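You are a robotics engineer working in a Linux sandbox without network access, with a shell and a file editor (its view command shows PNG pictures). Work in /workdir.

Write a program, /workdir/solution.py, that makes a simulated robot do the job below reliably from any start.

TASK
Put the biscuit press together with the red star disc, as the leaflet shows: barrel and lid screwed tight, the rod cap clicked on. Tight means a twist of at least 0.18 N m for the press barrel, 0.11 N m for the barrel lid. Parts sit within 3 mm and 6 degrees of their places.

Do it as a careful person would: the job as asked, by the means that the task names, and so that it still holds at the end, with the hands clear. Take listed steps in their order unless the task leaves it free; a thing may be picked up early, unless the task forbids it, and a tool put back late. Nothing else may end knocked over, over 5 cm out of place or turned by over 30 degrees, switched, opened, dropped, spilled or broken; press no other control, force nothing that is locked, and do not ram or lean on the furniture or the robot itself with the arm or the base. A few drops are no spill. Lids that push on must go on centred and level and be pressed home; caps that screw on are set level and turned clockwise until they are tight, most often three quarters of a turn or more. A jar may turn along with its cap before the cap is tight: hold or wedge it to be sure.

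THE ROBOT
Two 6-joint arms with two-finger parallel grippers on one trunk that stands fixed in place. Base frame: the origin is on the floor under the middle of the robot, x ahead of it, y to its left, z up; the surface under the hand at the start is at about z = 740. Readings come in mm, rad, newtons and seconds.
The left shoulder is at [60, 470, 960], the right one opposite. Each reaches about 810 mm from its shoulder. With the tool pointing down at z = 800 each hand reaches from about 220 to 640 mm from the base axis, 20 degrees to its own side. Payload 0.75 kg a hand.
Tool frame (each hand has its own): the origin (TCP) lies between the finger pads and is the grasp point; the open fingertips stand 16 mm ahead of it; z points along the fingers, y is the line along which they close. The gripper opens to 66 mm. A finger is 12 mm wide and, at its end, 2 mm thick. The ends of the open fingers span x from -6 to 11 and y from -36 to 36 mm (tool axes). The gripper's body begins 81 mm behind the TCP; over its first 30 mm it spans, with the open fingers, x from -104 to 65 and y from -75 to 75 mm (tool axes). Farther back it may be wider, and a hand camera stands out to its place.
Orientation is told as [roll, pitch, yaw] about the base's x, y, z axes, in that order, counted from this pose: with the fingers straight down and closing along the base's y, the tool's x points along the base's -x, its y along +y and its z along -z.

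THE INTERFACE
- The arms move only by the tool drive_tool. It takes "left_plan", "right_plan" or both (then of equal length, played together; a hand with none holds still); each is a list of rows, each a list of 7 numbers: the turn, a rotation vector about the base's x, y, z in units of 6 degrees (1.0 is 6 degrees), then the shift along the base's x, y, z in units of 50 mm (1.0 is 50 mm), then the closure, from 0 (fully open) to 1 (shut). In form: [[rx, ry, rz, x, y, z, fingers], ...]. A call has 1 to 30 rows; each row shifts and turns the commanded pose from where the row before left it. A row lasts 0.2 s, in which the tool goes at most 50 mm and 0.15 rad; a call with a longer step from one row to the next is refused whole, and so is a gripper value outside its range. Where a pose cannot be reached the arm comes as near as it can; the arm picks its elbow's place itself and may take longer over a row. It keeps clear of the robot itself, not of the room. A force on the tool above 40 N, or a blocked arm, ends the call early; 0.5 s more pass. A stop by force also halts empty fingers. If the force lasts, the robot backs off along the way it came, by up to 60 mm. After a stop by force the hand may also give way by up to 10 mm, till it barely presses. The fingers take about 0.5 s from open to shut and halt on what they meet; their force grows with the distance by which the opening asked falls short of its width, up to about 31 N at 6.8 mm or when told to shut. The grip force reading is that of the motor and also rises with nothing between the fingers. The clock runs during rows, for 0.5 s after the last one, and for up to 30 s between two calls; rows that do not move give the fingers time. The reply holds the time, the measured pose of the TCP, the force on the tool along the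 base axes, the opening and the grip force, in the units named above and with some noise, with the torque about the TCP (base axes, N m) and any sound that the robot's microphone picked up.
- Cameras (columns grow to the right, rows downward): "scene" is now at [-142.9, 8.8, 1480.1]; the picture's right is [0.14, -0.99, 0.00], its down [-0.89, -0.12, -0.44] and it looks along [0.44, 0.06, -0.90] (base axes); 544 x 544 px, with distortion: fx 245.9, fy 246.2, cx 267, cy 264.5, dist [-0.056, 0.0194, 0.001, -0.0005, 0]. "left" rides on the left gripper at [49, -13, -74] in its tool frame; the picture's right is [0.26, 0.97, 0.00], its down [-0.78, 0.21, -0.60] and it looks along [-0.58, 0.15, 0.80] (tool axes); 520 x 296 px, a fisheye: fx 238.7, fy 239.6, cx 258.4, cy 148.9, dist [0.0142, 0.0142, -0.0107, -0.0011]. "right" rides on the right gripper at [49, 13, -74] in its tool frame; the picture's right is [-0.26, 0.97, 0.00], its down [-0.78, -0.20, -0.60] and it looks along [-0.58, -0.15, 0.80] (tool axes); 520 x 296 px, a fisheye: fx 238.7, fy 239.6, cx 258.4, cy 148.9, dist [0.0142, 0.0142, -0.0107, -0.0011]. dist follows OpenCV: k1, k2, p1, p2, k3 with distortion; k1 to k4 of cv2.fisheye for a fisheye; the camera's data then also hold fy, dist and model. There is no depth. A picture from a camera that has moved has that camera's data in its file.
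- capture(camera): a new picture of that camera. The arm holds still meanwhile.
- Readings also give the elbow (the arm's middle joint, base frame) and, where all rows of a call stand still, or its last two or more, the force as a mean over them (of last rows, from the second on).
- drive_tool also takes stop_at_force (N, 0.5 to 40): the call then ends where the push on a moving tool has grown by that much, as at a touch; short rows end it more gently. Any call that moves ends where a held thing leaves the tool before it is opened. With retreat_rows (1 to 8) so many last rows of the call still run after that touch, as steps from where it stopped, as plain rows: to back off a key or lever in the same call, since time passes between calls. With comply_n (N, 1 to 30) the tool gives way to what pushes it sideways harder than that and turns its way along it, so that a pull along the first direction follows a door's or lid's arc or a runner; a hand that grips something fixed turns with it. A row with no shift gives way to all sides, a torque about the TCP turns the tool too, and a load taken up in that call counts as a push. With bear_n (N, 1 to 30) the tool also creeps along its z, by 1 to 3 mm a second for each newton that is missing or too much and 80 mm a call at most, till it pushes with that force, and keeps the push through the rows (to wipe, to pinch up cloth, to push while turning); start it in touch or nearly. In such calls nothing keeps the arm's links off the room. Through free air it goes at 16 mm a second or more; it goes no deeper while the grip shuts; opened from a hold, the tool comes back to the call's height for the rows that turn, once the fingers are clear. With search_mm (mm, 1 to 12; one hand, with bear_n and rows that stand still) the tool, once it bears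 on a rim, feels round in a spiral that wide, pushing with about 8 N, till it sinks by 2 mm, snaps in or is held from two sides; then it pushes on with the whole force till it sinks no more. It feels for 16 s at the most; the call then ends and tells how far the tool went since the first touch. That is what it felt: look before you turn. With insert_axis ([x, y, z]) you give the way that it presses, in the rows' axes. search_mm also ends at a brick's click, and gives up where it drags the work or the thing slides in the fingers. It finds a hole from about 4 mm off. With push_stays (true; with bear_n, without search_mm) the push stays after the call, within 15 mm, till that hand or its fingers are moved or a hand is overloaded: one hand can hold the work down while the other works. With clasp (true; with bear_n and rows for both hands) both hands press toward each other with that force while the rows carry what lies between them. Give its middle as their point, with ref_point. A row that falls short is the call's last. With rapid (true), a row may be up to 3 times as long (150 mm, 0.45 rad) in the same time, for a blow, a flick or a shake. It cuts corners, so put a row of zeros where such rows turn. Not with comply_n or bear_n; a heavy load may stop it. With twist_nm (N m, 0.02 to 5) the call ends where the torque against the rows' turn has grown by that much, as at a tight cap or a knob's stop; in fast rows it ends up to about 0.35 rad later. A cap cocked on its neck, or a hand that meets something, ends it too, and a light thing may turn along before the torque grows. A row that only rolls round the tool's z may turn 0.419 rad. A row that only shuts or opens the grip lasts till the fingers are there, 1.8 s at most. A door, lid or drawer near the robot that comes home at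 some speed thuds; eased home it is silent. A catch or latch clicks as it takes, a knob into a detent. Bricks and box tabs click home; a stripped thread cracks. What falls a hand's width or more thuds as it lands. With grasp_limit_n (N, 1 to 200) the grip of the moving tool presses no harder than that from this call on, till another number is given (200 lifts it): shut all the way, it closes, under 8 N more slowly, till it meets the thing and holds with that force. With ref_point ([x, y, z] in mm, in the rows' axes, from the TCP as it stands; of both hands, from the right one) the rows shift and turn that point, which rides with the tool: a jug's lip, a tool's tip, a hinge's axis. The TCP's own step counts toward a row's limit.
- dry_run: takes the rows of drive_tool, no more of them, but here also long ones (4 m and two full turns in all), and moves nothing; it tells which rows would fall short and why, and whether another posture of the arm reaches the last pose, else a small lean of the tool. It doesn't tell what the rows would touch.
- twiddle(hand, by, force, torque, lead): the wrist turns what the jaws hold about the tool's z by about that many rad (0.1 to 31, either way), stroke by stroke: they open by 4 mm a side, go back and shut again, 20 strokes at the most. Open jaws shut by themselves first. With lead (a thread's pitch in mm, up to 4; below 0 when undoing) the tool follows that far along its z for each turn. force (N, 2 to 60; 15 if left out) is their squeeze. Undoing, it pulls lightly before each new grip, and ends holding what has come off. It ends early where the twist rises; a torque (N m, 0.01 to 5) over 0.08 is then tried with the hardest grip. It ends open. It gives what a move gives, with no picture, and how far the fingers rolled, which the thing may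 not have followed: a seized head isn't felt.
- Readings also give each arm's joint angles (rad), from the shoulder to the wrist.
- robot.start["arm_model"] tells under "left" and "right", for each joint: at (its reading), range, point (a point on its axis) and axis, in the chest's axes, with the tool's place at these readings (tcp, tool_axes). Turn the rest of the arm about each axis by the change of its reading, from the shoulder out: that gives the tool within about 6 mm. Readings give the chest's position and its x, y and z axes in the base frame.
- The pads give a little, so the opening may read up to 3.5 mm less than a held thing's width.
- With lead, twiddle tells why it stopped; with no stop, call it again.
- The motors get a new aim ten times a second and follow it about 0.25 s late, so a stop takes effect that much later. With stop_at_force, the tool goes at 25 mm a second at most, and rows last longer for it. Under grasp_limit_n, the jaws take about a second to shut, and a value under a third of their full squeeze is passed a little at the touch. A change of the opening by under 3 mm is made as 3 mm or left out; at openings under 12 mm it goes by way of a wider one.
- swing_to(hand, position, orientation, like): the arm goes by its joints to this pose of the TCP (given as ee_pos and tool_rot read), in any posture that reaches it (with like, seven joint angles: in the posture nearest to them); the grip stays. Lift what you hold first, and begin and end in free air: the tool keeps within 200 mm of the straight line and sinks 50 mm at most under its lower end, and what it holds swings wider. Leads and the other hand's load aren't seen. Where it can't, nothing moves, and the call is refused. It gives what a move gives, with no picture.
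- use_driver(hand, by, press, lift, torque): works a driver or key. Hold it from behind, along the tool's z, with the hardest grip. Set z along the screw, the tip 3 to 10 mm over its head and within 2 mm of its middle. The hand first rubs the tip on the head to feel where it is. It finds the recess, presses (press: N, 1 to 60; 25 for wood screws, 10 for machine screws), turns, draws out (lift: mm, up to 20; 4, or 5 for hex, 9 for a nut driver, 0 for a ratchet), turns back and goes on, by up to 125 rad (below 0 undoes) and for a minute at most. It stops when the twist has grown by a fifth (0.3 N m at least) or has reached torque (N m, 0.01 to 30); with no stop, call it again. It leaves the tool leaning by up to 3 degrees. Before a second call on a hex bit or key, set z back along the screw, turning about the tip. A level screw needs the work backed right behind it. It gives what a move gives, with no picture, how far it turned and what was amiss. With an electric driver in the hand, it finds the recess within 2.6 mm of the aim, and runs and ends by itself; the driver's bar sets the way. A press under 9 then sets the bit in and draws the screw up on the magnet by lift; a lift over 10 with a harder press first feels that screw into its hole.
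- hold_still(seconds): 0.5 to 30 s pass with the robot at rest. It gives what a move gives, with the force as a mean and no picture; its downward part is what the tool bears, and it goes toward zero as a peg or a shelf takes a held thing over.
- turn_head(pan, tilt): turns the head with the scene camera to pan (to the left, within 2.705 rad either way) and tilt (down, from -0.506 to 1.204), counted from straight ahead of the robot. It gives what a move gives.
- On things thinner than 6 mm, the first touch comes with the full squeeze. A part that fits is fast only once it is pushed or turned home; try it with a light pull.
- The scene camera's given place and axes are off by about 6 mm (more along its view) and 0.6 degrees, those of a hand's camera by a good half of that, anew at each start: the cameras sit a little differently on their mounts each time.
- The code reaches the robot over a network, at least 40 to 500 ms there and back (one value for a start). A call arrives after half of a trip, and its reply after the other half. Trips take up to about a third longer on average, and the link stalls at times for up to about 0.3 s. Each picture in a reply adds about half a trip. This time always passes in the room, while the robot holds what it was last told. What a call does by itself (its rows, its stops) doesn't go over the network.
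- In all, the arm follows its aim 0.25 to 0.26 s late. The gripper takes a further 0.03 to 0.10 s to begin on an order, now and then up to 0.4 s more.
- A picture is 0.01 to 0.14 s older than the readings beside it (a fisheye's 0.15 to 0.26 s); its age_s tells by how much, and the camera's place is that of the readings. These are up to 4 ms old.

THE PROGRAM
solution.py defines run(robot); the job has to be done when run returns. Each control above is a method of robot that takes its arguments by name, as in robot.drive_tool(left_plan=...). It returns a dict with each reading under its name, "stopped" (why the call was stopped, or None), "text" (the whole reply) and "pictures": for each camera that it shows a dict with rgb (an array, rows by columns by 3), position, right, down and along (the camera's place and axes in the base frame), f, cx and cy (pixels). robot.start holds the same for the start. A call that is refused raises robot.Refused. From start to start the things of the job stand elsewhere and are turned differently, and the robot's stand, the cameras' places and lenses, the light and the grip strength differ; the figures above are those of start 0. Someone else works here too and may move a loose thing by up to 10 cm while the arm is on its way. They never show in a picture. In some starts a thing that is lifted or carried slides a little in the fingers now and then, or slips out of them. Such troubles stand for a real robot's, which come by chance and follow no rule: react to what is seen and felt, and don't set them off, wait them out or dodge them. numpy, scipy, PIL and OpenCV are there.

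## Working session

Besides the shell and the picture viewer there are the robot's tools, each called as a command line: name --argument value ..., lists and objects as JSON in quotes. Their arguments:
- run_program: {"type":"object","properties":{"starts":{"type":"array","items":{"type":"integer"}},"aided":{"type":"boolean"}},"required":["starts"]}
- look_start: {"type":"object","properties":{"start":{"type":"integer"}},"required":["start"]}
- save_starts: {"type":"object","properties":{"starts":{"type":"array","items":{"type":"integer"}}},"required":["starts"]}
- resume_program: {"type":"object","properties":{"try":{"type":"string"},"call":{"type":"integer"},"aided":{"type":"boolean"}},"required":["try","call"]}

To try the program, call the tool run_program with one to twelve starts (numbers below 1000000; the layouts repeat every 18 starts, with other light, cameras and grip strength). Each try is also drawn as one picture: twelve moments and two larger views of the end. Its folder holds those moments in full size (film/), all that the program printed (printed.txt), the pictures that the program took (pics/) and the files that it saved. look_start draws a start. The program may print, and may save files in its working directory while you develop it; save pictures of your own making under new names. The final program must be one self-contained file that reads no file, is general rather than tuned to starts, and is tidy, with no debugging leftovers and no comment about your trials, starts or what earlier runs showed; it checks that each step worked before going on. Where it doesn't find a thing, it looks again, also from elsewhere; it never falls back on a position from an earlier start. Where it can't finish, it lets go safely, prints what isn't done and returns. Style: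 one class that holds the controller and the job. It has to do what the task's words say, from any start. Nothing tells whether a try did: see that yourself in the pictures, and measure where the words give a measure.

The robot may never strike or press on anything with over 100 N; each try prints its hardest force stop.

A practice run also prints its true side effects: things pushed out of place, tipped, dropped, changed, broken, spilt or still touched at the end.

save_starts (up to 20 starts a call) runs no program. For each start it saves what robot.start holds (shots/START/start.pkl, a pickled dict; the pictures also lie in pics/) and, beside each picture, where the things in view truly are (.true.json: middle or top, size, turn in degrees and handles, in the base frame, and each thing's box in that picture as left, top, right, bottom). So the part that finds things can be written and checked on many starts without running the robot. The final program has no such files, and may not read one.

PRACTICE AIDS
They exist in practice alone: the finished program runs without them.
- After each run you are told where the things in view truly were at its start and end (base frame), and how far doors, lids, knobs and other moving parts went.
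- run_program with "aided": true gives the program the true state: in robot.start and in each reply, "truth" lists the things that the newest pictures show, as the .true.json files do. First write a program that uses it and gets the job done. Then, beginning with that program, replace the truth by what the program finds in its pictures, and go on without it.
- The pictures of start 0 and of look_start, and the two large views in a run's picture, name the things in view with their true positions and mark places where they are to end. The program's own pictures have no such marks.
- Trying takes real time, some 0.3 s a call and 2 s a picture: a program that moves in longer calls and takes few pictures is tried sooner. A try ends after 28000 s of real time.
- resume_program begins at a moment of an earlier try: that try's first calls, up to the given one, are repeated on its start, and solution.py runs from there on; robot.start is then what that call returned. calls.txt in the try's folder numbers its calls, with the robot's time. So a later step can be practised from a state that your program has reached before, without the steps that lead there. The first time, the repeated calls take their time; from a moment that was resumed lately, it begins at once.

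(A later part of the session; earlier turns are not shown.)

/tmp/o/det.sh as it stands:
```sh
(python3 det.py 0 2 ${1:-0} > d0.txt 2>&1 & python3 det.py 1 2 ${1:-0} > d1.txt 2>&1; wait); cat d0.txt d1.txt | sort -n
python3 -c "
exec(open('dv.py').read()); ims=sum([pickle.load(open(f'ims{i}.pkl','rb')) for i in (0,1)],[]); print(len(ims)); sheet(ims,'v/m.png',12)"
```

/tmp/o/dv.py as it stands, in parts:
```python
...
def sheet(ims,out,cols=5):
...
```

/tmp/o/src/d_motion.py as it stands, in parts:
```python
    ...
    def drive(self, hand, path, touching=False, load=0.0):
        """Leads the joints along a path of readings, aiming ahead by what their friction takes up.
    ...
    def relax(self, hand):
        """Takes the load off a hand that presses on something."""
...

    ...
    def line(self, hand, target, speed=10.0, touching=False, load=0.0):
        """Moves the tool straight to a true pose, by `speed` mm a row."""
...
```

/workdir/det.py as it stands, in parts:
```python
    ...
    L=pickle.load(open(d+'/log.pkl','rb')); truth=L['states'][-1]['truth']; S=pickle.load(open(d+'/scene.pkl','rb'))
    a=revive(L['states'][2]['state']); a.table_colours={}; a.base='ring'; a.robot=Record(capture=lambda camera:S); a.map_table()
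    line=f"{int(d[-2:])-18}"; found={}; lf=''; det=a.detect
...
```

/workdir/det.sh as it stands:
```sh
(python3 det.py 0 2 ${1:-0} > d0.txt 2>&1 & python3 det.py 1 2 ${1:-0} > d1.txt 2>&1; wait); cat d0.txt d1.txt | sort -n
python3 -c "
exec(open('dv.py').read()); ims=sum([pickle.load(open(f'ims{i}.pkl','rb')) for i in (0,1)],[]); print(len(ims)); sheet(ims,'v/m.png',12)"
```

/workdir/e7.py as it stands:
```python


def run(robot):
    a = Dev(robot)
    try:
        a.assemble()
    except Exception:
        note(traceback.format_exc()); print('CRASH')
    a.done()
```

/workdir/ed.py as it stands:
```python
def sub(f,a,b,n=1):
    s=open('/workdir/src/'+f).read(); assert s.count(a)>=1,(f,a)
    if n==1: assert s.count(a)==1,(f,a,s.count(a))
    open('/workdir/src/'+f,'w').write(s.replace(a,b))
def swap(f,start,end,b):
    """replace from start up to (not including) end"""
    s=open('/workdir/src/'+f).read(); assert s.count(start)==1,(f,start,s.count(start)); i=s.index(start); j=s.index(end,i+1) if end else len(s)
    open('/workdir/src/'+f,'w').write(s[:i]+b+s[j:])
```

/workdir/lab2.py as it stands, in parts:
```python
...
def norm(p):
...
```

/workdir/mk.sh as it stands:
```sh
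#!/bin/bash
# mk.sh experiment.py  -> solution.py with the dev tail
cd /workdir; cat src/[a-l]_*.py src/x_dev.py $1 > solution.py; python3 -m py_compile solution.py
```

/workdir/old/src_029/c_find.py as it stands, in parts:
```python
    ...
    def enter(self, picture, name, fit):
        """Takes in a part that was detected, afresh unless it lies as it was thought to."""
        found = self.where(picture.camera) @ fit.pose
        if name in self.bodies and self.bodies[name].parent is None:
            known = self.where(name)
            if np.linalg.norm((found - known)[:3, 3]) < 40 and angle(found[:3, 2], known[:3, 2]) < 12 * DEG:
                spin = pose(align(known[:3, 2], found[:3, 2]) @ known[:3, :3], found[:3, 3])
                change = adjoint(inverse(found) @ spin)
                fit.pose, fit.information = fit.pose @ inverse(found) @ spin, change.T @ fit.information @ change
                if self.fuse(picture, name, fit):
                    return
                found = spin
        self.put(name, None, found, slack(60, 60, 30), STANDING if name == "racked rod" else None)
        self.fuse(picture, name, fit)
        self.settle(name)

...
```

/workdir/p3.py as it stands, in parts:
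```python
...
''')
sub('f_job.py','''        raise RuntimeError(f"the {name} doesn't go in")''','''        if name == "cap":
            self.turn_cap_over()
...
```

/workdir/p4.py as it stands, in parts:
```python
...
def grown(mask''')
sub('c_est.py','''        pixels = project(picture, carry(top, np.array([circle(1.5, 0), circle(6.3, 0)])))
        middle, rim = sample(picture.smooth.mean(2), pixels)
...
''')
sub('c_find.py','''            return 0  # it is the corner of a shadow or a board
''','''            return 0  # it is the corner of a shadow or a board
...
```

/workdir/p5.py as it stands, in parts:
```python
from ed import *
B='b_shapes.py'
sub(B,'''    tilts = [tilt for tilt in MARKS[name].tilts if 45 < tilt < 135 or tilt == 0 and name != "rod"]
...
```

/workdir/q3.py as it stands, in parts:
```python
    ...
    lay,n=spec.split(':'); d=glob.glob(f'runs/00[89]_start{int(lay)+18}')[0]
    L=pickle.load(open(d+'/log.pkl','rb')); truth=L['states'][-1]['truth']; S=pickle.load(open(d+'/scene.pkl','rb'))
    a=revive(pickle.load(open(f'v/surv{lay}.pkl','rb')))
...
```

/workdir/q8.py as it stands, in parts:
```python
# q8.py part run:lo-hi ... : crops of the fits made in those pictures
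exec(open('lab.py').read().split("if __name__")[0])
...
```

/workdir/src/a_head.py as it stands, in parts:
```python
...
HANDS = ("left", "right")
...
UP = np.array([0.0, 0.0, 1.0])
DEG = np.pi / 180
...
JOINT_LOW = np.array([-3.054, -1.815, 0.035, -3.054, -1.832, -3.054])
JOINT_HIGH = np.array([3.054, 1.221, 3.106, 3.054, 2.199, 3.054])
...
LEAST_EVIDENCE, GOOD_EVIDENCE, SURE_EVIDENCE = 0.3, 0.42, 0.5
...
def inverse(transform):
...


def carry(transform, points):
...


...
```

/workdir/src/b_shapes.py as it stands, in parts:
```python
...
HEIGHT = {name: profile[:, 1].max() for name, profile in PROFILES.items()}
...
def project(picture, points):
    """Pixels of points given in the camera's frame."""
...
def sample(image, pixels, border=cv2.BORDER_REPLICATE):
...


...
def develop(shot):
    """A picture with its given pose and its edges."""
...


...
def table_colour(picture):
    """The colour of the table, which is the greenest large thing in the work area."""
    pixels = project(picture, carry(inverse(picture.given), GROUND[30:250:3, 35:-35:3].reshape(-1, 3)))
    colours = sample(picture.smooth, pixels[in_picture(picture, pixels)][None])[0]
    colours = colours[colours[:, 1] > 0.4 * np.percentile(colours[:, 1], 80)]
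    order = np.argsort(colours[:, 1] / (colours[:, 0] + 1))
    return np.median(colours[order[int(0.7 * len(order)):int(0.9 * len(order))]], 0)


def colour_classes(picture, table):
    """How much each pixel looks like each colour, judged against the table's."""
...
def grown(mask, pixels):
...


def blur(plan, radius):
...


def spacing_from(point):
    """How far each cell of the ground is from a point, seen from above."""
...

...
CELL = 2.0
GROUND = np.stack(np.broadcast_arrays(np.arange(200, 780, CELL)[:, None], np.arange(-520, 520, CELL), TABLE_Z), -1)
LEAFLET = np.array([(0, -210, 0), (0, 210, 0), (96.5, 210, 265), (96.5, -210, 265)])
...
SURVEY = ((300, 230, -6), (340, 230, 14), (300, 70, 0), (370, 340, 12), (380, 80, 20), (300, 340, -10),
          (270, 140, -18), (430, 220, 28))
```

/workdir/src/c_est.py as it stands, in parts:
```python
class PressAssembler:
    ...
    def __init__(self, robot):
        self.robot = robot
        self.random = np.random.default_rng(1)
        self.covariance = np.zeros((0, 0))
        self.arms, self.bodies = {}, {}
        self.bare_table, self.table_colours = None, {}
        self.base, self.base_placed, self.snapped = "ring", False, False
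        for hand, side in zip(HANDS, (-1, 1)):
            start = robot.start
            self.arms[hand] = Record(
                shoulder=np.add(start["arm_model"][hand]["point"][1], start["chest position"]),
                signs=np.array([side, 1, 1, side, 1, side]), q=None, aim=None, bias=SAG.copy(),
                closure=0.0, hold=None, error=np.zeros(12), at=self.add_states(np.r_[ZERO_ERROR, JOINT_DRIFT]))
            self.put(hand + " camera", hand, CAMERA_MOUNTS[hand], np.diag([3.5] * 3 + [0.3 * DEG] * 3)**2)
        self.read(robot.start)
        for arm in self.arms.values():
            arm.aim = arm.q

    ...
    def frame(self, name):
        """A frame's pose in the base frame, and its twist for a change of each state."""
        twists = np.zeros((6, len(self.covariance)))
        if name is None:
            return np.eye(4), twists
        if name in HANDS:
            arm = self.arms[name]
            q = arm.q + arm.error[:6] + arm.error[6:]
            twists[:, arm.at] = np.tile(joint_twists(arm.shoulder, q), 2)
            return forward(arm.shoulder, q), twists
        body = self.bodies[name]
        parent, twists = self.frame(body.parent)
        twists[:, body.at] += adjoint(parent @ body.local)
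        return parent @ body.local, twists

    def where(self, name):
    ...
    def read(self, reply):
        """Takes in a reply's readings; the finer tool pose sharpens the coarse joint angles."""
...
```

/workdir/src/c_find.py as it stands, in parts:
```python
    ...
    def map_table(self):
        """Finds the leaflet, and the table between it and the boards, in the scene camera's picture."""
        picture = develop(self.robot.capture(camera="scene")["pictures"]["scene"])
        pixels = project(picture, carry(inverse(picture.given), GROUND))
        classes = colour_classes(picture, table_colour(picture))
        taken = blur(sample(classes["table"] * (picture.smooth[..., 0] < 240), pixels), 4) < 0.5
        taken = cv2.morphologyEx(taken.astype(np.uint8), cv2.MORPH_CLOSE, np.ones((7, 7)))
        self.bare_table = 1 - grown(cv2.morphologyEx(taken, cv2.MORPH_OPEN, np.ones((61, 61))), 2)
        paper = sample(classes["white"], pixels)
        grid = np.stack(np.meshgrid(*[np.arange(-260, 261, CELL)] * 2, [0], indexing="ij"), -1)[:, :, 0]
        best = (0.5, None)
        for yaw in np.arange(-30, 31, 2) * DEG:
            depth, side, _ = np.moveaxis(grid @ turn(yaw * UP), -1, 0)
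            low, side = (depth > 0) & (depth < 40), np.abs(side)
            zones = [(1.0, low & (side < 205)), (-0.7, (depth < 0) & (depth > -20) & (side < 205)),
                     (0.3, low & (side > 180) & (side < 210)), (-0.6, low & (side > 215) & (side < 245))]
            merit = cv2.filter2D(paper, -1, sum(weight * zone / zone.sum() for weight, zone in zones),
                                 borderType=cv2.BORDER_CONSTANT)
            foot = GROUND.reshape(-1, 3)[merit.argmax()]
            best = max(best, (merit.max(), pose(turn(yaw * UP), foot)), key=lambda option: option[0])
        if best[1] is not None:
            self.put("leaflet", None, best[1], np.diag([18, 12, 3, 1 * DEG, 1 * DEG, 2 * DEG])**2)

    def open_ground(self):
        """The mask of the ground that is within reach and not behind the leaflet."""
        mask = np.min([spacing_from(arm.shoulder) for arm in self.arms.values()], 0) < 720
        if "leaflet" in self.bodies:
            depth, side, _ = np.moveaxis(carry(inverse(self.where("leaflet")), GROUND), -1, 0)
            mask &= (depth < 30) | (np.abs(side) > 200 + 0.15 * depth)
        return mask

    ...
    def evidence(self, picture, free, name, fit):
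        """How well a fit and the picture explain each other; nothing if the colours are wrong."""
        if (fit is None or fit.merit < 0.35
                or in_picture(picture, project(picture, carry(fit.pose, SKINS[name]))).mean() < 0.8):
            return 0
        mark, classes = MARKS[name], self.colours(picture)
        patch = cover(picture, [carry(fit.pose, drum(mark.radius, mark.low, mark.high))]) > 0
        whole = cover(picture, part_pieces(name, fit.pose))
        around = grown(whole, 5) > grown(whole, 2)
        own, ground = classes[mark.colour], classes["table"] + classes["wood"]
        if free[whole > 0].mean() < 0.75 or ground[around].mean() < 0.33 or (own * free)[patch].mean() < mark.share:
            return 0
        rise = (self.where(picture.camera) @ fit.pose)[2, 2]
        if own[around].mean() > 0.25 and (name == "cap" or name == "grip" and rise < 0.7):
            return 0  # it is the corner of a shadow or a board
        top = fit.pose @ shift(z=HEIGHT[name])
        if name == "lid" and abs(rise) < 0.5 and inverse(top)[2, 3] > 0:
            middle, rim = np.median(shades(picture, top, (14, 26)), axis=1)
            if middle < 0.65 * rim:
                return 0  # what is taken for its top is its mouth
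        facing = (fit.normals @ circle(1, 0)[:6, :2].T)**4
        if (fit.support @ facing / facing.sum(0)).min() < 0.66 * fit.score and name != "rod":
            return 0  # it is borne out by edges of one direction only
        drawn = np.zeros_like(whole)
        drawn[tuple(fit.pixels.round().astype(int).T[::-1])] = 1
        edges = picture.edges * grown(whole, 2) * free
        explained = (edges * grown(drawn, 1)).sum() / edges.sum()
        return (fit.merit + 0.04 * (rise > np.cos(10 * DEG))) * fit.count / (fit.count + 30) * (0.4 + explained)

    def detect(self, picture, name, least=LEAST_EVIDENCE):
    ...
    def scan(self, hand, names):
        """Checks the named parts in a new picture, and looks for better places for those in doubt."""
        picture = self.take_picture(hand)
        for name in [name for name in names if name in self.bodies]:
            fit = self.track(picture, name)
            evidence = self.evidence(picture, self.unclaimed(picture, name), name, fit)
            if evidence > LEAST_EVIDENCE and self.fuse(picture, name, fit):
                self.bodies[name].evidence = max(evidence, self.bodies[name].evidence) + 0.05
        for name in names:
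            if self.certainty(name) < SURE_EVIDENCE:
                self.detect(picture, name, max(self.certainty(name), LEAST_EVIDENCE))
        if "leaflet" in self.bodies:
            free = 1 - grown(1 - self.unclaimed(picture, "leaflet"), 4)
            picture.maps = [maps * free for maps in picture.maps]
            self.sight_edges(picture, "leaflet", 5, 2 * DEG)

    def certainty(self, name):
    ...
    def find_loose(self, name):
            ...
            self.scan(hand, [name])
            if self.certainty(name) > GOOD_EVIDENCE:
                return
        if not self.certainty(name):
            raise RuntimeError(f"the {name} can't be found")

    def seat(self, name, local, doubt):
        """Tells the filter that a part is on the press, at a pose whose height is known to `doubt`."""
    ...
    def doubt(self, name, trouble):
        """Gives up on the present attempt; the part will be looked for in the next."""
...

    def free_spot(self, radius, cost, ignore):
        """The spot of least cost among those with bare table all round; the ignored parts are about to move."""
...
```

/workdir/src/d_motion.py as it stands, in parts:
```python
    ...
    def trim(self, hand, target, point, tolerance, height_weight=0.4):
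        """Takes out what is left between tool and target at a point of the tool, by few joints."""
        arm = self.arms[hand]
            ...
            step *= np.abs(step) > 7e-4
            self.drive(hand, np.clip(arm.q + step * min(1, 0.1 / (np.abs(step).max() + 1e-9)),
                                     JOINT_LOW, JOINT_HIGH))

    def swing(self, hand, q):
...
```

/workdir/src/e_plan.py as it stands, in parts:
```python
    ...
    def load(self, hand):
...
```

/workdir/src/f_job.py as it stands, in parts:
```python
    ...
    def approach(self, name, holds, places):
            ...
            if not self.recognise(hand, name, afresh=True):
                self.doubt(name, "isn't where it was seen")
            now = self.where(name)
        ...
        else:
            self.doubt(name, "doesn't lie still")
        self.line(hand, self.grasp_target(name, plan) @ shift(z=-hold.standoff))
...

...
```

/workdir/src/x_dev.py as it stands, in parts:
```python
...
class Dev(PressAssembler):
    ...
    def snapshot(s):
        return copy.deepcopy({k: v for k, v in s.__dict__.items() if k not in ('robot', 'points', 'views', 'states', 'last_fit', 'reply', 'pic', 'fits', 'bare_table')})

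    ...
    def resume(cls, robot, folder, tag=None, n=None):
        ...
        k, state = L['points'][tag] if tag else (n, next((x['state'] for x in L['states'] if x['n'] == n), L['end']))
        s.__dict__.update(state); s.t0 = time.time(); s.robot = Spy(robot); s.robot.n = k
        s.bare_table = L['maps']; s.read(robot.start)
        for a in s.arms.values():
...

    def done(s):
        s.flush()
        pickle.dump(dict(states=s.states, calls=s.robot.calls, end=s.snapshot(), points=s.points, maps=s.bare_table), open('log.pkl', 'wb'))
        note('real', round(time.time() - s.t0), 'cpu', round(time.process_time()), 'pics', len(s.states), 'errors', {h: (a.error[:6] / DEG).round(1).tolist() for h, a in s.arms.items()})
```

```bash
cd /workdir && cat > /tmp/edit.py <<'EOF'
exec(open('/workdir/ed.py').read())
sub('b_shapes.py','np.arange(-520, 520, CELL)','np.arange(-590, 590, CELL)')
sub('b_shapes.py','GROUND[30:250:3, 35:-35:3]','GROUND[30:250:3, 70:-70:3]')
sub('b_shapes.py','''          (270, 140, -18), (430, 220, 28))''','''          (270, 140, -18), (430, 220, 28), (330, 470, 0), (450, 430, 24), (480, 130, 30))''')
sub('c_find.py','''        self.bare_table = 1 - grown(cv2.morphologyEx(taken, cv2.MORPH_OPEN, np.ones((61, 61))), 2)
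''','''        taken = grown(cv2.morphologyEx(taken, cv2.MORPH_OPEN, np.ones((61, 61))), 2)
        self.bare_table = (1 - taken) * (np.abs(GROUND[..., 1]) < 520)
''')
sub('c_find.py','''        if own[around].mean() > 0.25 and (name == "cap" or name == "grip" and rise < 0.7):
            return 0  # it is the corner of a shadow or a board
''','''        alike = np.maximum(own, 1 - free) if name == "grip" else own
        if alike[around].mean() > 0.27 and (name in ("cap", "piston") or name == "grip" and rise < 0.7):
            return 0  # it is the corner of a shadow, a board or the leaflet
''')
sub('c_find.py','''        return (fit.merit + 0.04 * (rise > np.cos(10 * DEG))) * fit.count / (fit.count + 30) * (0.4 + explained)
''','''        evidence = (fit.merit + 0.04 * (rise > np.cos(10 * DEG))) * fit.count / (fit.count + 30) * (0.4 + explained)
        return evidence - max(evidence - LEAST_EVIDENCE, 0) * (1 - self.credit(name, found))

    def credit(self, name, part):
        """How much a sighting of a part counts: less where earlier ones weren't borne out from near."""
        middle = carry(part, UP[None] * HEIGHT[name] / 2)[0]
        return 0.3**sum(other == name and np.linalg.norm((place - middle)[:2]) < 35 for other, place in self.let_downs)
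''')
sub('c_find.py','''        rise = (self.where(picture.camera) @ fit.pose)[2, 2]
''','''        found = self.where(picture.camera) @ fit.pose
        rise = found[2, 2]
''')
sub('c_find.py','''                self.bodies[name].evidence = max(evidence, self.bodies[name].evidence) + 0.05
''','''                body = self.bodies[name]
                body.evidence = max(evidence, body.evidence) + 0.05 * self.credit(name, self.where(name))
''')
sub('c_find.py','''            if self.certainty(name) > GOOD_EVIDENCE:
                return
        if not self.certainty(name):
            raise RuntimeError(f"the {name} can't be found")
''','''            if self.certainty(name) > GOOD_EVIDENCE:
                break
        if not self.certainty(name):
            raise RuntimeError(f"the {name} can't be found")
        self.bodies[name].evidence = SURE_EVIDENCE
''')
sub('c_find.py','''    def free_spot(self''','''    def let_down(self, name):
        self.let_downs.append((name, self.middle(name)))
        self.doubt(name, "isn't as it was seen")

    def free_spot(self''')
sub('f_job.py','''self.doubt(name, "isn't where it was seen")''','''self.let_down(name)''',2)
sub('f_job.py','''self.doubt(name, "doesn't lie still")''','''self.let_down(name)''')
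sub('c_est.py','''self.bare_table, self.table_colours = None, {}''','''self.bare_table, self.table_colours, self.let_downs = None, {}, []''')
sub('d_motion.py','''        """Takes out what is left between tool and target at a point of the tool, by few joints."""''','''        """Takes out what is left between tool and target at a point of the tool, by few joints, until it is blocked."""''')
sub('d_motion.py','''            self.drive(hand, np.clip(arm.q + step * min(1, 0.1 / (np.abs(step).max() + 1e-9)),
                                     JOINT_LOW, JOINT_HIGH))
''','''            step *= min(1, 0.1 / (np.abs(step).max() + 1e-9))
            bias = arm.bias
            stopped = self.drive(hand, np.clip(arm.q + step, JOINT_LOW, JOINT_HIGH))
            if stopped or np.linalg.norm(self.reply[hand + "_ft_force"]) > 16:
                arm.bias = bias
                return self.relax(hand)
''')
sub('x_dev.py','''s.__dict__.update(state);''','''s.let_downs = []; s.__dict__.update(state);''')
EOF
python3 /tmp/edit.py && grep -n "let_down" src/*.py | cut -c1-150; cat lab.py | head -40; cat trims3.py | head -30
```

```text
src/c_est.py:15:        self.bare_table, self.table_colours, self.let_downs = None, {}, []
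src/c_find.py:100:        return 0.3**sum(other == name and np.linalg.norm((place - middle)[:2]) < 35 for other, place in self.let_downs)
src/c_find.py:274:    def let_down(self, name):
src/c_find.py:275:        self.let_downs.append((name, self.middle(name)))
src/f_job.py:76:                self.let_down(name)
src/f_job.py:81:            self.let_down(name)
src/f_job.py:85:            self.let_down(name)
src/x_dev.py:130:        s.let_downs = []; s.__dict__.update(state); s.t0 = time.time(); s.robot = Spy(robot); s.robot.n = k
exec(open('dv.py').read())
def revive(state):
    a=PressAssembler.__new__(PressAssembler); import copy; a.__dict__.update(copy.deepcopy(state)); return a
def pic_of(st):
    p=develop(st['shot']); p.hand=st['hand']; p.camera=p.hand+' camera'; return p
def crop(a,p,n,T,label='',size=256,zoom=1.6,blk=None):
    c=project(p,carry(T,UP[None]*HEIGHT[n]/2))[0]; h=max(RADIUS[n]*zoom,HEIGHT[n]*.4*zoom)*p.f/np.linalg.norm(carry(T,UP[None]*HEIGHT[n]/2)); k=size/2/h
    M=np.array([[1/k,0,c[0]-h],[0,1/k,c[1]-h]])
    im=cv2.warpAffine(p.rgb[:,:,::-1].copy(),M,(size,size),flags=cv2.INTER_CUBIC|cv2.WARP_INVERSE_MAP)
    if a is not None:
        for u in (a.model_edges(p,n,T,blk or a.blockers(n,p.camera,p.hand))[0]-(c-h))*k: cv2.circle(im,tuple((u*16).round().astype(int).tolist()),10,(255,0,255),-1,cv2.LINE_AA,4)
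    im=im[::-1,::-1].copy(); cv2.putText(im,label,(1,10),0,.38,(0,255,255),1); return im
if __name__=='__main__':
  out=[]
  for d in sorted(glob.glob('runs/00[89]_start*')):
    L=pickle.load(open(d+'/log.pkl','rb')); truth=L['states'][-1]['truth']
    for i,st in enumerate(L['states']):
        if i in (0,1,4,7): continue
        p=pic_of(st); a=revive(st['state'])
        for n in ['disc','lid','ring','piston','barrel','rod','grip','cap']:
            t=truth.get(n)
            if not t: continue
            c=np.array(t['centre']); tilt=t['tilt']*DEG
            px=project(p,carry(inverse(a.where(p.camera)),c[None]))
            if not in_picture(p,px)[0]: continue
            best=None
            for az in (np.arange(0,360,30 if n=='barrel' else 60) if tilt>3*DEG else [0]):
                ax=np.array([np.sin(tilt)*np.cos(az*DEG),np.sin(tilt)*np.sin(az*DEG),np.cos(tilt)])
                T=pose(align(UP,ax),c)@shift(z=-HEIGHT[n]/2)
                a.put(n,None,T,[1.5]*3+[(10 if tilt>3*DEG else .5)*DEG]*2+[1e-3])
                e,s=a.relative(n,p.camera)
                f=a.match(p,n,e,s@a.covariance@s.T+np.eye(6)*1e-6)
                if f and (best is None or f.merit>best[0].merit): best=(f,T)
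            if best and best[0].score>.4 and best[0].count>40:
                a.put(n,None,best[1],[1.5]*3+[(10 if tilt>3*DEG else .5)*DEG]*2+[1e-3])
                a.observe(p,n)
                out.append((d,i,n,a.last_fit.pose,a.last_fit.score,a.last_fit.count))
            else:
                del a.bodies[n]
                out.append((d,i,n,None,best and best[0].score,best and best[0].count))
# commanded against achieved joint steps of small free moves
exec(open('lab.py').read().split("if __name__")[0])
np.set_printoptions(precision=1,suppress=True,linewidth=200,formatter={'float':'{:5.1f}'.format})
rows=[]
for d in sorted(sum([glob.glob('runs/'+x+'*') for x in sys.argv[1].split(',')],[])):
  L=pickle.load(open(d+'/log.pkl','rb')); a=revive(L['end']); cmd={}; last={}
  for n,k,kw,r in L['calls']:
    if k=='swing_to':
        cmd[kw['hand']]=pose(Rotation.from_euler('xyz',kw['orientation']).as_matrix()@TOOL_DOWN,kw['position']); last.pop(kw['hand'],0)
    if k!='drive_tool': continue
    if r['stopped']: break
    for h in HANDS:
        if h+'_plan' not in kw or h not in cmd: continue
        arm=a.arms[h]; q=np.delete(r[h+'_joint angles'],2)*arm.signs
        tool=pose(Rotation.from_euler('xyz',r[h+'_tool_rot']).as_matrix()@TOOL_DOWN,r[h+'_ee_pos'])
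        q=a.refine_joints(h,q,tool); aims=[]
        for row in kw[h+'_plan']:
            cmd[h]=pose(turn(np.array(row[:3])*6*DEG)@cmd[h][:3,:3],cmd[h][:3,3]+50*np.array(row[3:6]))
            both=solve_arm(arm.shoulder,cmd[h]); both+=2*np.pi*np.round((q-both)/2/np.pi); aims.append(both[np.abs(both-q).sum(1).argmin()])
        if h in last and len(aims)==5:
            q0,a0=last[h]; want=aims[1]-aims[0]
            if np.abs(want).max()<.03 and np.abs(aims[-1]-aims[-2]).max()>1e-4:
                rows.append((want,q-q0))
                if len(sys.argv)>2 and int(sys.argv[2])<=n<=int(sys.argv[3]): print(n,h[0],'want',want*1e3,'got',(q-q0)*1e3,'lag',(aims[-2]-q)*1e3)
        last[h]=(q,aims[-1])
W,G=np.array(rows).transpose(1,0,2)*1e3
for j in range(6):
    out=[]
    for lo,hi in((0,.01),(.01,2),(2,4),(4,8),(8,30)):
        m=(np.abs(W[:,j])>=lo)&(np.abs(W[:,j])<hi); s=np.where(W[m,j]<-1e-3,-1,1)
```

```bash
cd /workdir && ./mk.sh e7.py && cat dv.py | head -20; cat > t14.py <<'EOF'
exec(open('lab.py').read().split("if __name__")[0])
F=[]
for d in sorted(glob.glob('runs/03[0-2]_start*')):
    try: L=pickle.load(open(d+'/log.pkl','rb'))
    except Exception: continue
    for n,k,kw,r in L['calls']:
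        if k!='drive_tool': continue
        for h in HANDS:
            p=kw.get(h+'_plan')
            if p and len(p)==5 and np.abs(p[-1][:6]).max()>1e-5 and np.abs(p[-2][:6]).max()<1e-7:
                f=np.linalg.norm(r[h+'_ft_force']); F.append(f)
                if f>12: print(d[5:],n,h[0],r[h+'_ee_pos'],r[h+'_ft_force'],r[h+'_width'])
print(len(F),np.percentile(F,[50,90,99,99.5]))
EOF
python3 t14.py
```

```text
import os; os.environ['OMP_NUM_THREADS']='1'; os.environ['OPENBLAS_NUM_THREADS']='1'
import glob,pickle,time,json,sys
exec(''.join(open(f).read() for f in sorted(glob.glob('/workdir/src/[a-l]_*.py'))))
np.set_printoptions(precision=2,suppress=True,linewidth=200)
def sheet(ims,out,cols=5):
    ims=list(ims)
    while len(ims)%cols: ims.append(ims[0]*0)
    cv2.imwrite(out,np.vstack([np.hstack(ims[i:i+cols]) for i in range(0,len(ims),cols)]))
def big(p,k=2,g=1.): return cv2.resize((255*(p.rgb[:,:,::-1]/255.)**g).astype(np.uint8),None,fx=k,fy=k,interpolation=cv2.INTER_CUBIC)
def dots(im,px,k=2,c=(255,0,255)):
    for u in px: cv2.circle(im,tuple(((u*k+(k-1)/2)*16).round().astype(int).tolist()),12,c,-1,cv2.LINE_AA,4)
TN = {'biscuit press foot ring': 'ring', 'red star disc': 'disc', 'piston': 'piston', 'press barrel': 'barrel', 'barrel lid': 'lid', 'wooden palm grip': 'grip', 'rod cap': 'cap', 'plunger rod': 'rod', 'leaflet': 'leaflet', 'yellow round disc': 'yellow disc', 'blue flower disc': 'blue disc'}
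031_start95 342 l [575.2, 200.7, 769.8] [-3.6, 2.8, 12.1] 59.2
031_start95 343 l [575.6, 200.4, 769.8] [-1.2, 2.0, 14.1] 59.5
031_start95 344 l [575.3, 200.4, 769.7] [0.3, 1.7, 13.4] 58.8
031_start95 345 l [575.4, 200.3, 769.6] [4.0, -0.3, 15.2] 58.8
031_start95 614 l [481.5, 101.4, 767.3] [-4.0, 3.3, 16.5] 66.0
031_start95 615 l [481.5, 101.4, 767.3] [-0.9, 2.1, 18.5] 66.0
031_start95 616 l [482.1, 101.4, 767.1] [-1.9, 2.6, 19.1] 66.0
032_start105 331 r [428.9, -66.9, 755.8] [-7.9, -11.0, 14.6] 26.2
032_start105 332 r [432.4, -63.7, 755.4] [-7.6, -11.1, 13.4] 26.4
032_start105 334 r [435.8, -60.0, 755.2] [-6.4, -10.3, 16.7] 26.4
032_start105 336 r [436.7, -59.5, 754.9] [-3.1, -12.3, 17.2] 26.5
032_start105 338 r [436.8, -59.1, 755.1] [-1.9, -5.8, 13.7] 26.9
1119 [ 1.68  3.79 12.66 17.85]
```

```bash
cd /workdir && sed -i "s/a.table_colours={}; a.base='ring'/a.table_colours={}; a.let_downs=[]; a.base='ring'/" det.py && cp d0.txt d0.prev && cp d1.txt d1.prev && timeout 570 bash det.sh | cut -c1-330
```

```text
0 leaflet [6. 5.] 1.4 0.80/62 0.42/42 0.70/155 0.38/95 | disc2 0.52 8,0 | blue2 0.59 9,0 | yell2 0.58 7,1 | barr3 0.54 7,-1 | lid3 0.75 4,1 | ring2 0.54 5,0 | pist2 0.70 6,-2 | rack5 0.59 4,0 | grip2 0.50 4,3 | cap2 0.61 4,3 50
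1 leaflet [3. 5.] 2.1 0.81/52 0.49/40 0.66/89 0.43/75 | disc2 0.47 6,1 | blue2 0.53 5,0 | yell2 0.43 5,1 | barr2 0.55 5,2 | lid MISSING | ring3 0.61 2,0 | pist2 0.60 3,-0 | rack5 0.63 1,0 | grip5 0.55 2,5 | cap5 0.57 3,1 22
2 | disc2 0.44 16,1 | blue2 0.49 14,0 | yell5 0.39 13,1 | barr2 0.47 14,2 | lid5 0.81 22,3 | ring3 0.44 16,0 | pist2 0.58 14,-6 | rack5 0.64 24,0 | grip5 0.61 21,4 | cap5 0.44 17,-5 27
3 leaflet [2. 9.] 0.9 0.79/62 0.57/54 0.74/103 0.55/113 | disc2 0.55 7,1 | blue2 0.54 7,1 | yell2 0.62 6,1 | barr3 0.50 12,-1 | lid5 0.80 9,1 | ring5 0.58 6,0 | pist2 0.75 6,0 | rack5 0.63 11,0 | grip5 0.45 291,7!! | cap5 0.58 9,3 52
4 leaflet [22. -1.] -1.1 0.47/43 0.76/38 0.43/97 0.66/70 | disc2 0.46 9,1 | blue2 0.50 9,0 | yell5 0.42 11,1 | barr2 0.47 17,5 | lid3 0.60 16,2 | ring3 0.53 13,0 | pist2 0.53 11,1 | rack5 0.58 21,0 | grip5 0.46 16,-2 | cap5 0.48 19,2 40
5 leaflet [ 2. -5.] -1.1 0.52/42 0.82/55 0.50/82 0.69/77 | disc2 0.46 8,2 | blue2 0.51 2,0 | yell2 0.35 2,2 | barr2 0.48 1,3 | lid5 0.85 4,1 | ring3 0.52 3,0 | pist2 0.64 2,2 | rack5 0.63 4,0 | grip5 0.62 4,2 | cap5 0.62 4,2 21
6 leaflet [ 18. -12.] -2.3 - 0.82/69 0.79/35 0.65/104 | disc2 0.53 11,0 | blue2 0.53 12,1 | yell2 0.38 13,2 | barr2 0.45 12,2 | lid3 0.78 10,1 | ring2 0.62 8,0 | pist2 0.73 14,3 | rack5 0.72 13,0 | grip5 0.74 13,4 | cap5 0.50 14,4 27
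7 leaflet [ 5. -5.] -1.0 0.78/43 0.67/53 0.72/112 0.62/66 | disc2 0.57 11,0 | blue2 0.56 12,1 | yell2 0.64 8,1 | barr2 0.53 11,0 | lid3 0.73 8,-1 | ring5 0.54 9,0 | pist2 0.64 8,3 | rack5 0.74 9,0 | grip5 0.55 9,-1 | cap5 0.54 10,3 23
8 leaflet [4. 8.] 0.1 0.76/58 0.55/49 0.66/125 0.59/102 | disc2 0.49 11,0 | blue2 0.55 12,1 | yell2 0.53 8,1 | barr3 0.37 12,-3 | lid3 0.73 8,2 | ring2 0.44 6,0 | pist2 0.61 9,4 | rack5 0.71 2,0 | grip5 0.67 3,6 | cap2 0.42 7,6 26
9 leaflet [-4.  5.] 0.9 0.81/61 0.50/48 0.72/86 0.50/84 | disc2 0.55 9,0 | blue2 0.49 11,1 | yell2 0.53 9,1 | barr2 0.55 7,1 | lid5 0.85 9,1 | ring2 0.70 10,0 | pist2 0.67 9,-2 | rack5 0.70 10,0 | grip5 0.63 9,9 | cap5 0.55 13,3 20
10 leaflet [ 4. -3.] -4.0 0.62/50 0.58/49 0.40/94 0.43/68 | disc2 0.46 11,1 | blue2 0.50 11,0 | yell2 0.39 10,3 | barr2 0.43 10,0 | lid5 0.78 11,3 | ring MISSING | pist2 0.53 10,-3 | rack5 0.68 10,0 | grip5 0.52 11,-3 | cap5 0.57 10,0 31
11 leaflet [ 1. -3.] -1.2 0.51/51 0.79/63 0.48/105 0.65/95 | disc2 0.59 5,1 | blue2 0.55 6,1 | yell2 0.57 4,1 | barr2 0.50 5,0 | lid3 0.47 5,1 | ring5 0.53 9,0 | pist2 0.60 3,1 | rack5 0.66 5,0 | grip5 0.65 8,10!! | cap5 0.52 6,1 23
12 leaflet [-2.  8.] 1.9 0.83/64 0.62/54 0.78/119 0.64/111 | disc2 0.53 9,0 | blue2 0.62 11,1 | yell2 0.59 7,0 | barr2 0.54 9,1 | lid3 0.80 6,1 | ring2 0.74 3,0 | pist3 0.71 12,1 | rack5 0.67 6,0 | grip5 0.59 6,4 | cap2 0.42 3,4 27
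13 leaflet [-1. -9.] -0.9 0.65/55 0.83/54 0.58/84 0.73/66 | disc2 0.49 6,1 | blue2 0.52 5,1 | yell2 0.52 7,1 | barr2 0.31 7,3 | lid5 0.89 10,0 | ring3 0.56 8,0 | pist2 0.69 11,-5 | rack5 0.66 10,0 | grip5 0.64 9,2 | cap5 0.32 10,5 34
14 leaflet [2. 1.] 0.2 0.82/59 0.51/43 0.78/81 0.55/80 | disc2 0.50 4,1 | blue2 0.58 3,1 | yell2 0.57 4,1 | barr2 0.40 3,-1 | lid5 0.77 2,1 | ring5 0.59 2,0 | pist2 0.71 2,1 | rack5 0.60 3,0 | grip2 0.42 2,-2 | cap5 0.51 6,1 44
15 leaflet [-4.  5.] 0.1 0.64/50 0.82/55 0.60/106 0.65/71 | disc2 0.49 7,1 | blue2 0.48 6,0 | yell2 0.48 5,1 | barr2 0.48 7,0 | lid3 0.73 14,-0 | ring3 0.70 4,0 | pist2 0.65 12,-2 | rack5 0.74 4,0 | grip5 0.61 3,8 | cap5 0.57 4,3 25
16 leaflet [ 3. -8.] -0.7 0.83/52 0.58/51 0.80/112 0.51/63 | disc2 0.54 7,0 | blue2 0.60 6,1 | yell2 0.67 8,1 | barr2 0.35 7,-3 | lid3 0.77 8,1 | ring5 0.61 6,0 | pist2 0.74 6,1 | rack5 0.71 7,0 | grip2 0.53 7,0 | cap5 0.61 8,6 19
17 leaflet [ 1. -5.] -0.2 0.79/51 0.64/55 0.73/110 0.62/67 | disc2 0.49 6,1 | blue2 0.54 7,1 | yell2 0.60 5,1 | barr2 0.50 6,5 | lid5 0.81 5,2 | ring2 0.54 3,0 | pist2 0.62 9,-2 | rack5 0.68 7,0 | grip6 0.66 4,3 | cap5 0.62 6,3 45
4
```

```bash
cd /workdir && cat d0.prev d1.prev | sort -n | grep -oE '^[0-9]+ |[a-z]+ MISSING|[a-z]+[0-9] [0-9.]+ [0-9,-]+!!' | tr '\n' ' '; echo; cat d0.txt d1.txt | sort -n | grep -oE '^[0-9]+ |[a-z]+ MISSING|[a-z]+[0-9] [0-9.]+ [0-9,-]+!!' | tr '\n' ' '; sed -i 's/np.linalg.norm(self.reply\[hand + "_ft_force"\]) > 16:/np.linalg.norm(self.reply[hand + "_ft_force"]) > 12:/' src/d_motion.py; grep -n "> 12:" src/d_motion.py
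```

```text
0  1  lid MISSING 2  3  grip MISSING 4  5  6  7  8  9  10  ring MISSING 11  12  13  14  15  16  17  
0  1  lid MISSING 2  3  grip5 0.45 291,7!! 4  5  6  7  8  9  10  ring MISSING 11  grip5 0.65 8,10!! 12  13  14  15  16  17  127:            if stopped or np.linalg.norm(self.reply[hand + "_ft_force"]) > 12:
```

View /workdir/v/m.png

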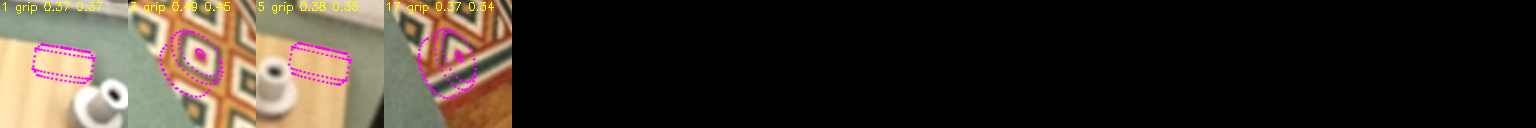

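```bash
cd /workdir && cat > t15.py <<'EOF'
exec(open('lab.py').read().split("if __name__")[0])
ims=[]
for d in sorted(glob.glob('runs/00[89]_start*')):
    S=pickle.load(open(d+'/scene.pkl','rb')); p=develop(S['pictures']['scene'])
    px=project(p,carry(inverse(p.given),GROUND)); im=sample(p.rgb,px)[::-1,::-1,::-1].copy()
    cl=colour_classes(p,table_colour(p)); m=(blur(sample(cl['table']*(p.smooth[...,0]<240),px),4)>0.5).astype(np.uint8)
    m=cv2.morphologyEx(m,cv2.MORPH_OPEN,np.ones((15,15)))
    h=cv2.convexHull(cv2.findNonZero(m[::-1,::-1].copy())); cv2.polylines(im,[h],True,(255,0,255),2)
    for y in (35,555): cv2.line(im,(y,0),(y,20),(0,255,255),2)
    cv2.putText(im,str(int(d[-2:])-18),(5,40),0,1,(0,255,255),2)
    ims.append(cv2.resize(im,None,fx=.66,fy=.66,interpolation=cv2.INTER_AREA))
sheet(ims,'v/m.png',4)
EOF
python3 t15.py
```

```text
(no output)
```

View /workdir/v/m.png

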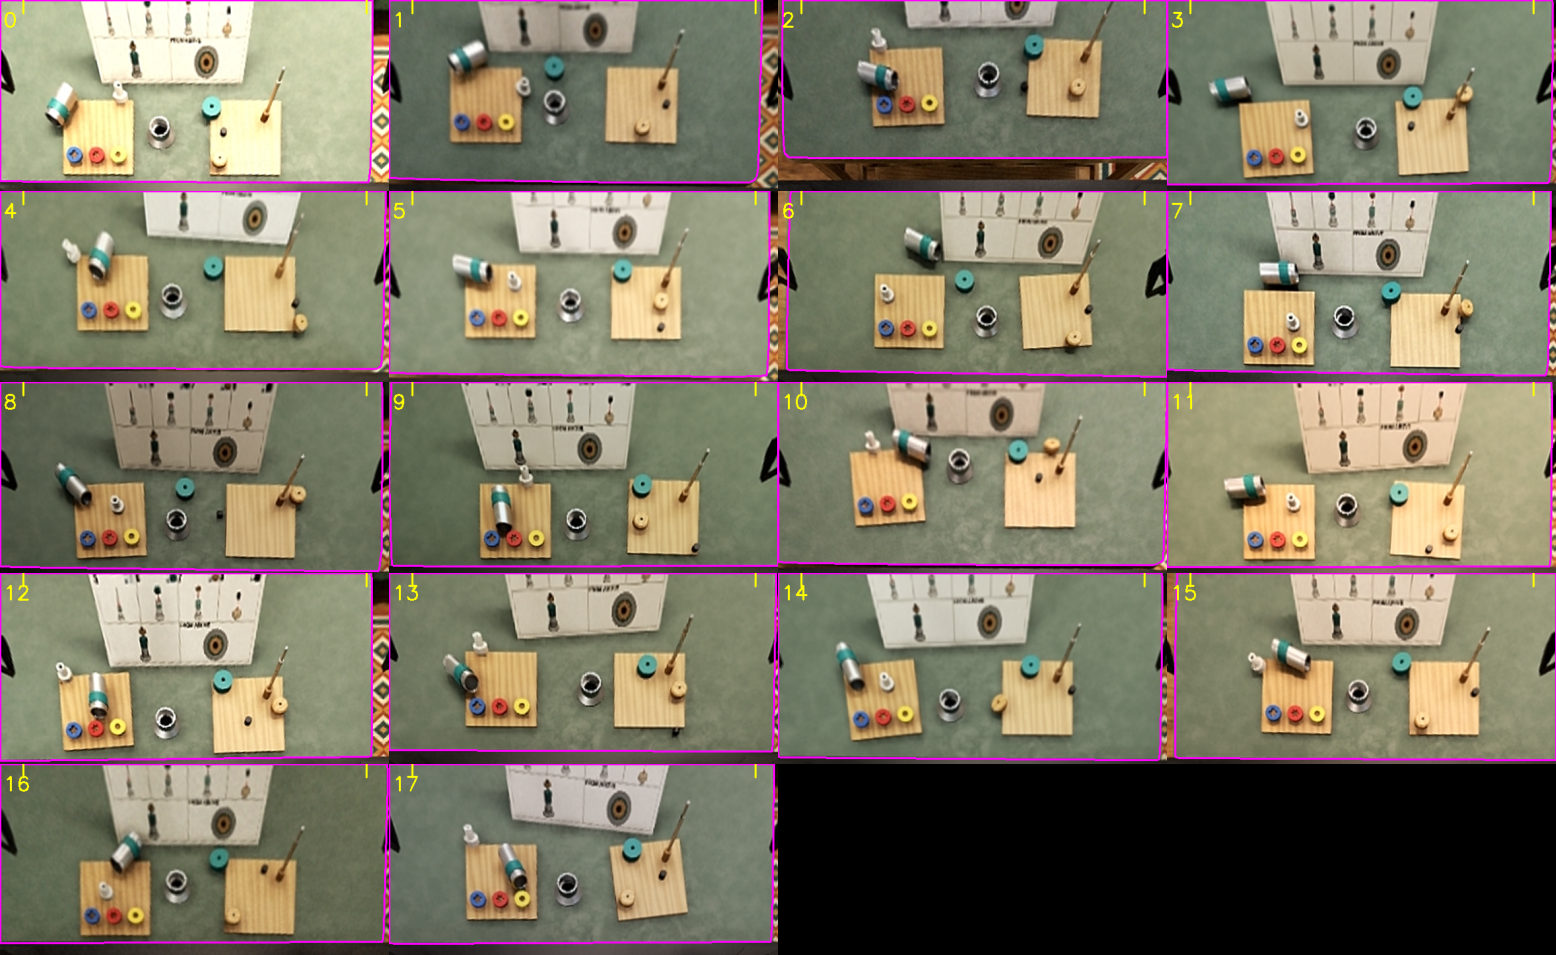

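```bash
cd /workdir && cat > /tmp/edit.py <<'EOF'
exec(open('/workdir/ed.py').read())
swap('c_find.py','''        taken = blur(sample(classes["table"]''','''        paper = sample''','''        bare = (blur(sample(classes["table"] * (picture.smooth[..., 0] < 240), pixels), 4) > 0.5).astype(np.uint8)
        extent = cv2.convexHull(cv2.findNonZero(cv2.morphologyEx(bare, cv2.MORPH_OPEN, np.ones((15, 15)))))
        self.beyond_table = grown(cv2.fillConvexPoly(np.ones_like(bare), extent, 0), 8) * (np.abs(GROUND[..., 1]) > 480)
        taken = cv2.morphologyEx(1 - bare, cv2.MORPH_CLOSE, np.ones((7, 7)))
        taken = grown(cv2.morphologyEx(taken, cv2.MORPH_OPEN, np.ones((61, 61))), 2)
        self.bare_table = (1 - taken) * (np.abs(GROUND[..., 1]) < 520)
''')
sub('c_find.py','''        """The mask of the ground that is within reach and not behind the leaflet."""
        mask = np.min([spacing_from(arm.shoulder) for arm in self.arms.values()], 0) < 720
''','''        """The mask of the table as far as it is within reach and not behind the leaflet."""
        mask = (np.min([spacing_from(arm.shoulder) for arm in self.arms.values()], 0) < 720) > self.beyond_table
''')
sub('c_est.py','''self.bare_table, self.table_colours, self.let_downs = None, {}, []''','''self.bare_table = self.beyond_table = None
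        self.table_colours, self.let_downs = {}, []''')
sub('x_dev.py',"""'fits', 'bare_table')""","""'fits', 'bare_table', 'beyond_table')""")
sub('x_dev.py',"""maps=s.bare_table)""","""maps=s.bare_table, beyond=s.beyond_table)""")
sub('x_dev.py',"""s.bare_table = L['maps'];""","""s.bare_table = L['maps']; s.beyond_table = L.get('beyond', np.abs(GROUND[..., 1]) > 560)
        if s.bare_table.shape[1] < 590: s.bare_table = np.pad(s.bare_table, ((0, 0), (35, 35)))
       """)
EOF
python3 /tmp/edit.py; sed -n 1,28p src/c_find.py; timeout 570 bash det.sh > /tmp/det.txt;  cat d0.txt d1.txt | sort -n | grep -oE '^[0-9]+ |[a-z]+ MISSING|[a-z]+[0-9] [0-9.]+ [0-9,-]+!!' | tr '\n' ' '; tail -1 /tmp/det.txt
```

```text
    # ---- Finding

    def map_table(self):
        """Finds the leaflet, and the table between it and the boards, in the scene camera's picture."""
        picture = develop(self.robot.capture(camera="scene")["pictures"]["scene"])
        pixels = project(picture, carry(inverse(picture.given), GROUND))
        classes = colour_classes(picture, table_colour(picture))
        bare = (blur(sample(classes["table"] * (picture.smooth[..., 0] < 240), pixels), 4) > 0.5).astype(np.uint8)
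        extent = cv2.convexHull(cv2.findNonZero(cv2.morphologyEx(bare, cv2.MORPH_OPEN, np.ones((15, 15)))))
        self.beyond_table = grown(cv2.fillConvexPoly(np.ones_like(bare), extent, 0), 8) * (np.abs(GROUND[..., 1]) > 480)
        taken = cv2.morphologyEx(1 - bare, cv2.MORPH_CLOSE, np.ones((7, 7)))
        taken = grown(cv2.morphologyEx(taken, cv2.MORPH_OPEN, np.ones((61, 61))), 2)
        self.bare_table = (1 - taken) * (np.abs(GROUND[..., 1]) < 520)
        paper = sample(classes["white"], pixels)
        grid = np.stack(np.meshgrid(*[np.arange(-260, 261, CELL)] * 2, [0], indexing="ij"), -1)[:, :, 0]
        best = (0.5, None)
        for yaw in np.arange(-30, 31, 2) * DEG:
            depth, side, _ = np.moveaxis(grid @ turn(yaw * UP), -1, 0)
            low, side = (depth > 0) & (depth < 40), np.abs(side)
            zones = [(1.0, low & (side < 205)), (-0.7, (depth < 0) & (depth > -20) & (side < 205)),
                     (0.3, low & (side > 180) & (side < 210)), (-0.6, low & (side > 215) & (side < 245))]
            merit = cv2.filter2D(paper, -1, sum(weight * zone / zone.sum() for weight, zone in zones),
                                 borderType=cv2.BORDER_CONSTANT)
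            foot = GROUND.reshape(-1, 3)[merit.argmax()]
            best = max(best, (merit.max(), pose(turn(yaw * UP), foot)), key=lambda option: option[0])
        if best[1] is not None:
            self.put("leaflet", None, best[1], np.diag([18, 12, 3, 1 * DEG, 1 * DEG, 2 * DEG])**2)
0  1  lid MISSING 2  3  grip MISSING 4  5  6  7  8  9  10  ring MISSING 11  12  13  14  15  16  17  1
```

```bash
cd /workdir && ./mk.sh e7.py && cp -r src old/src_033
```

```text
(no output)
```

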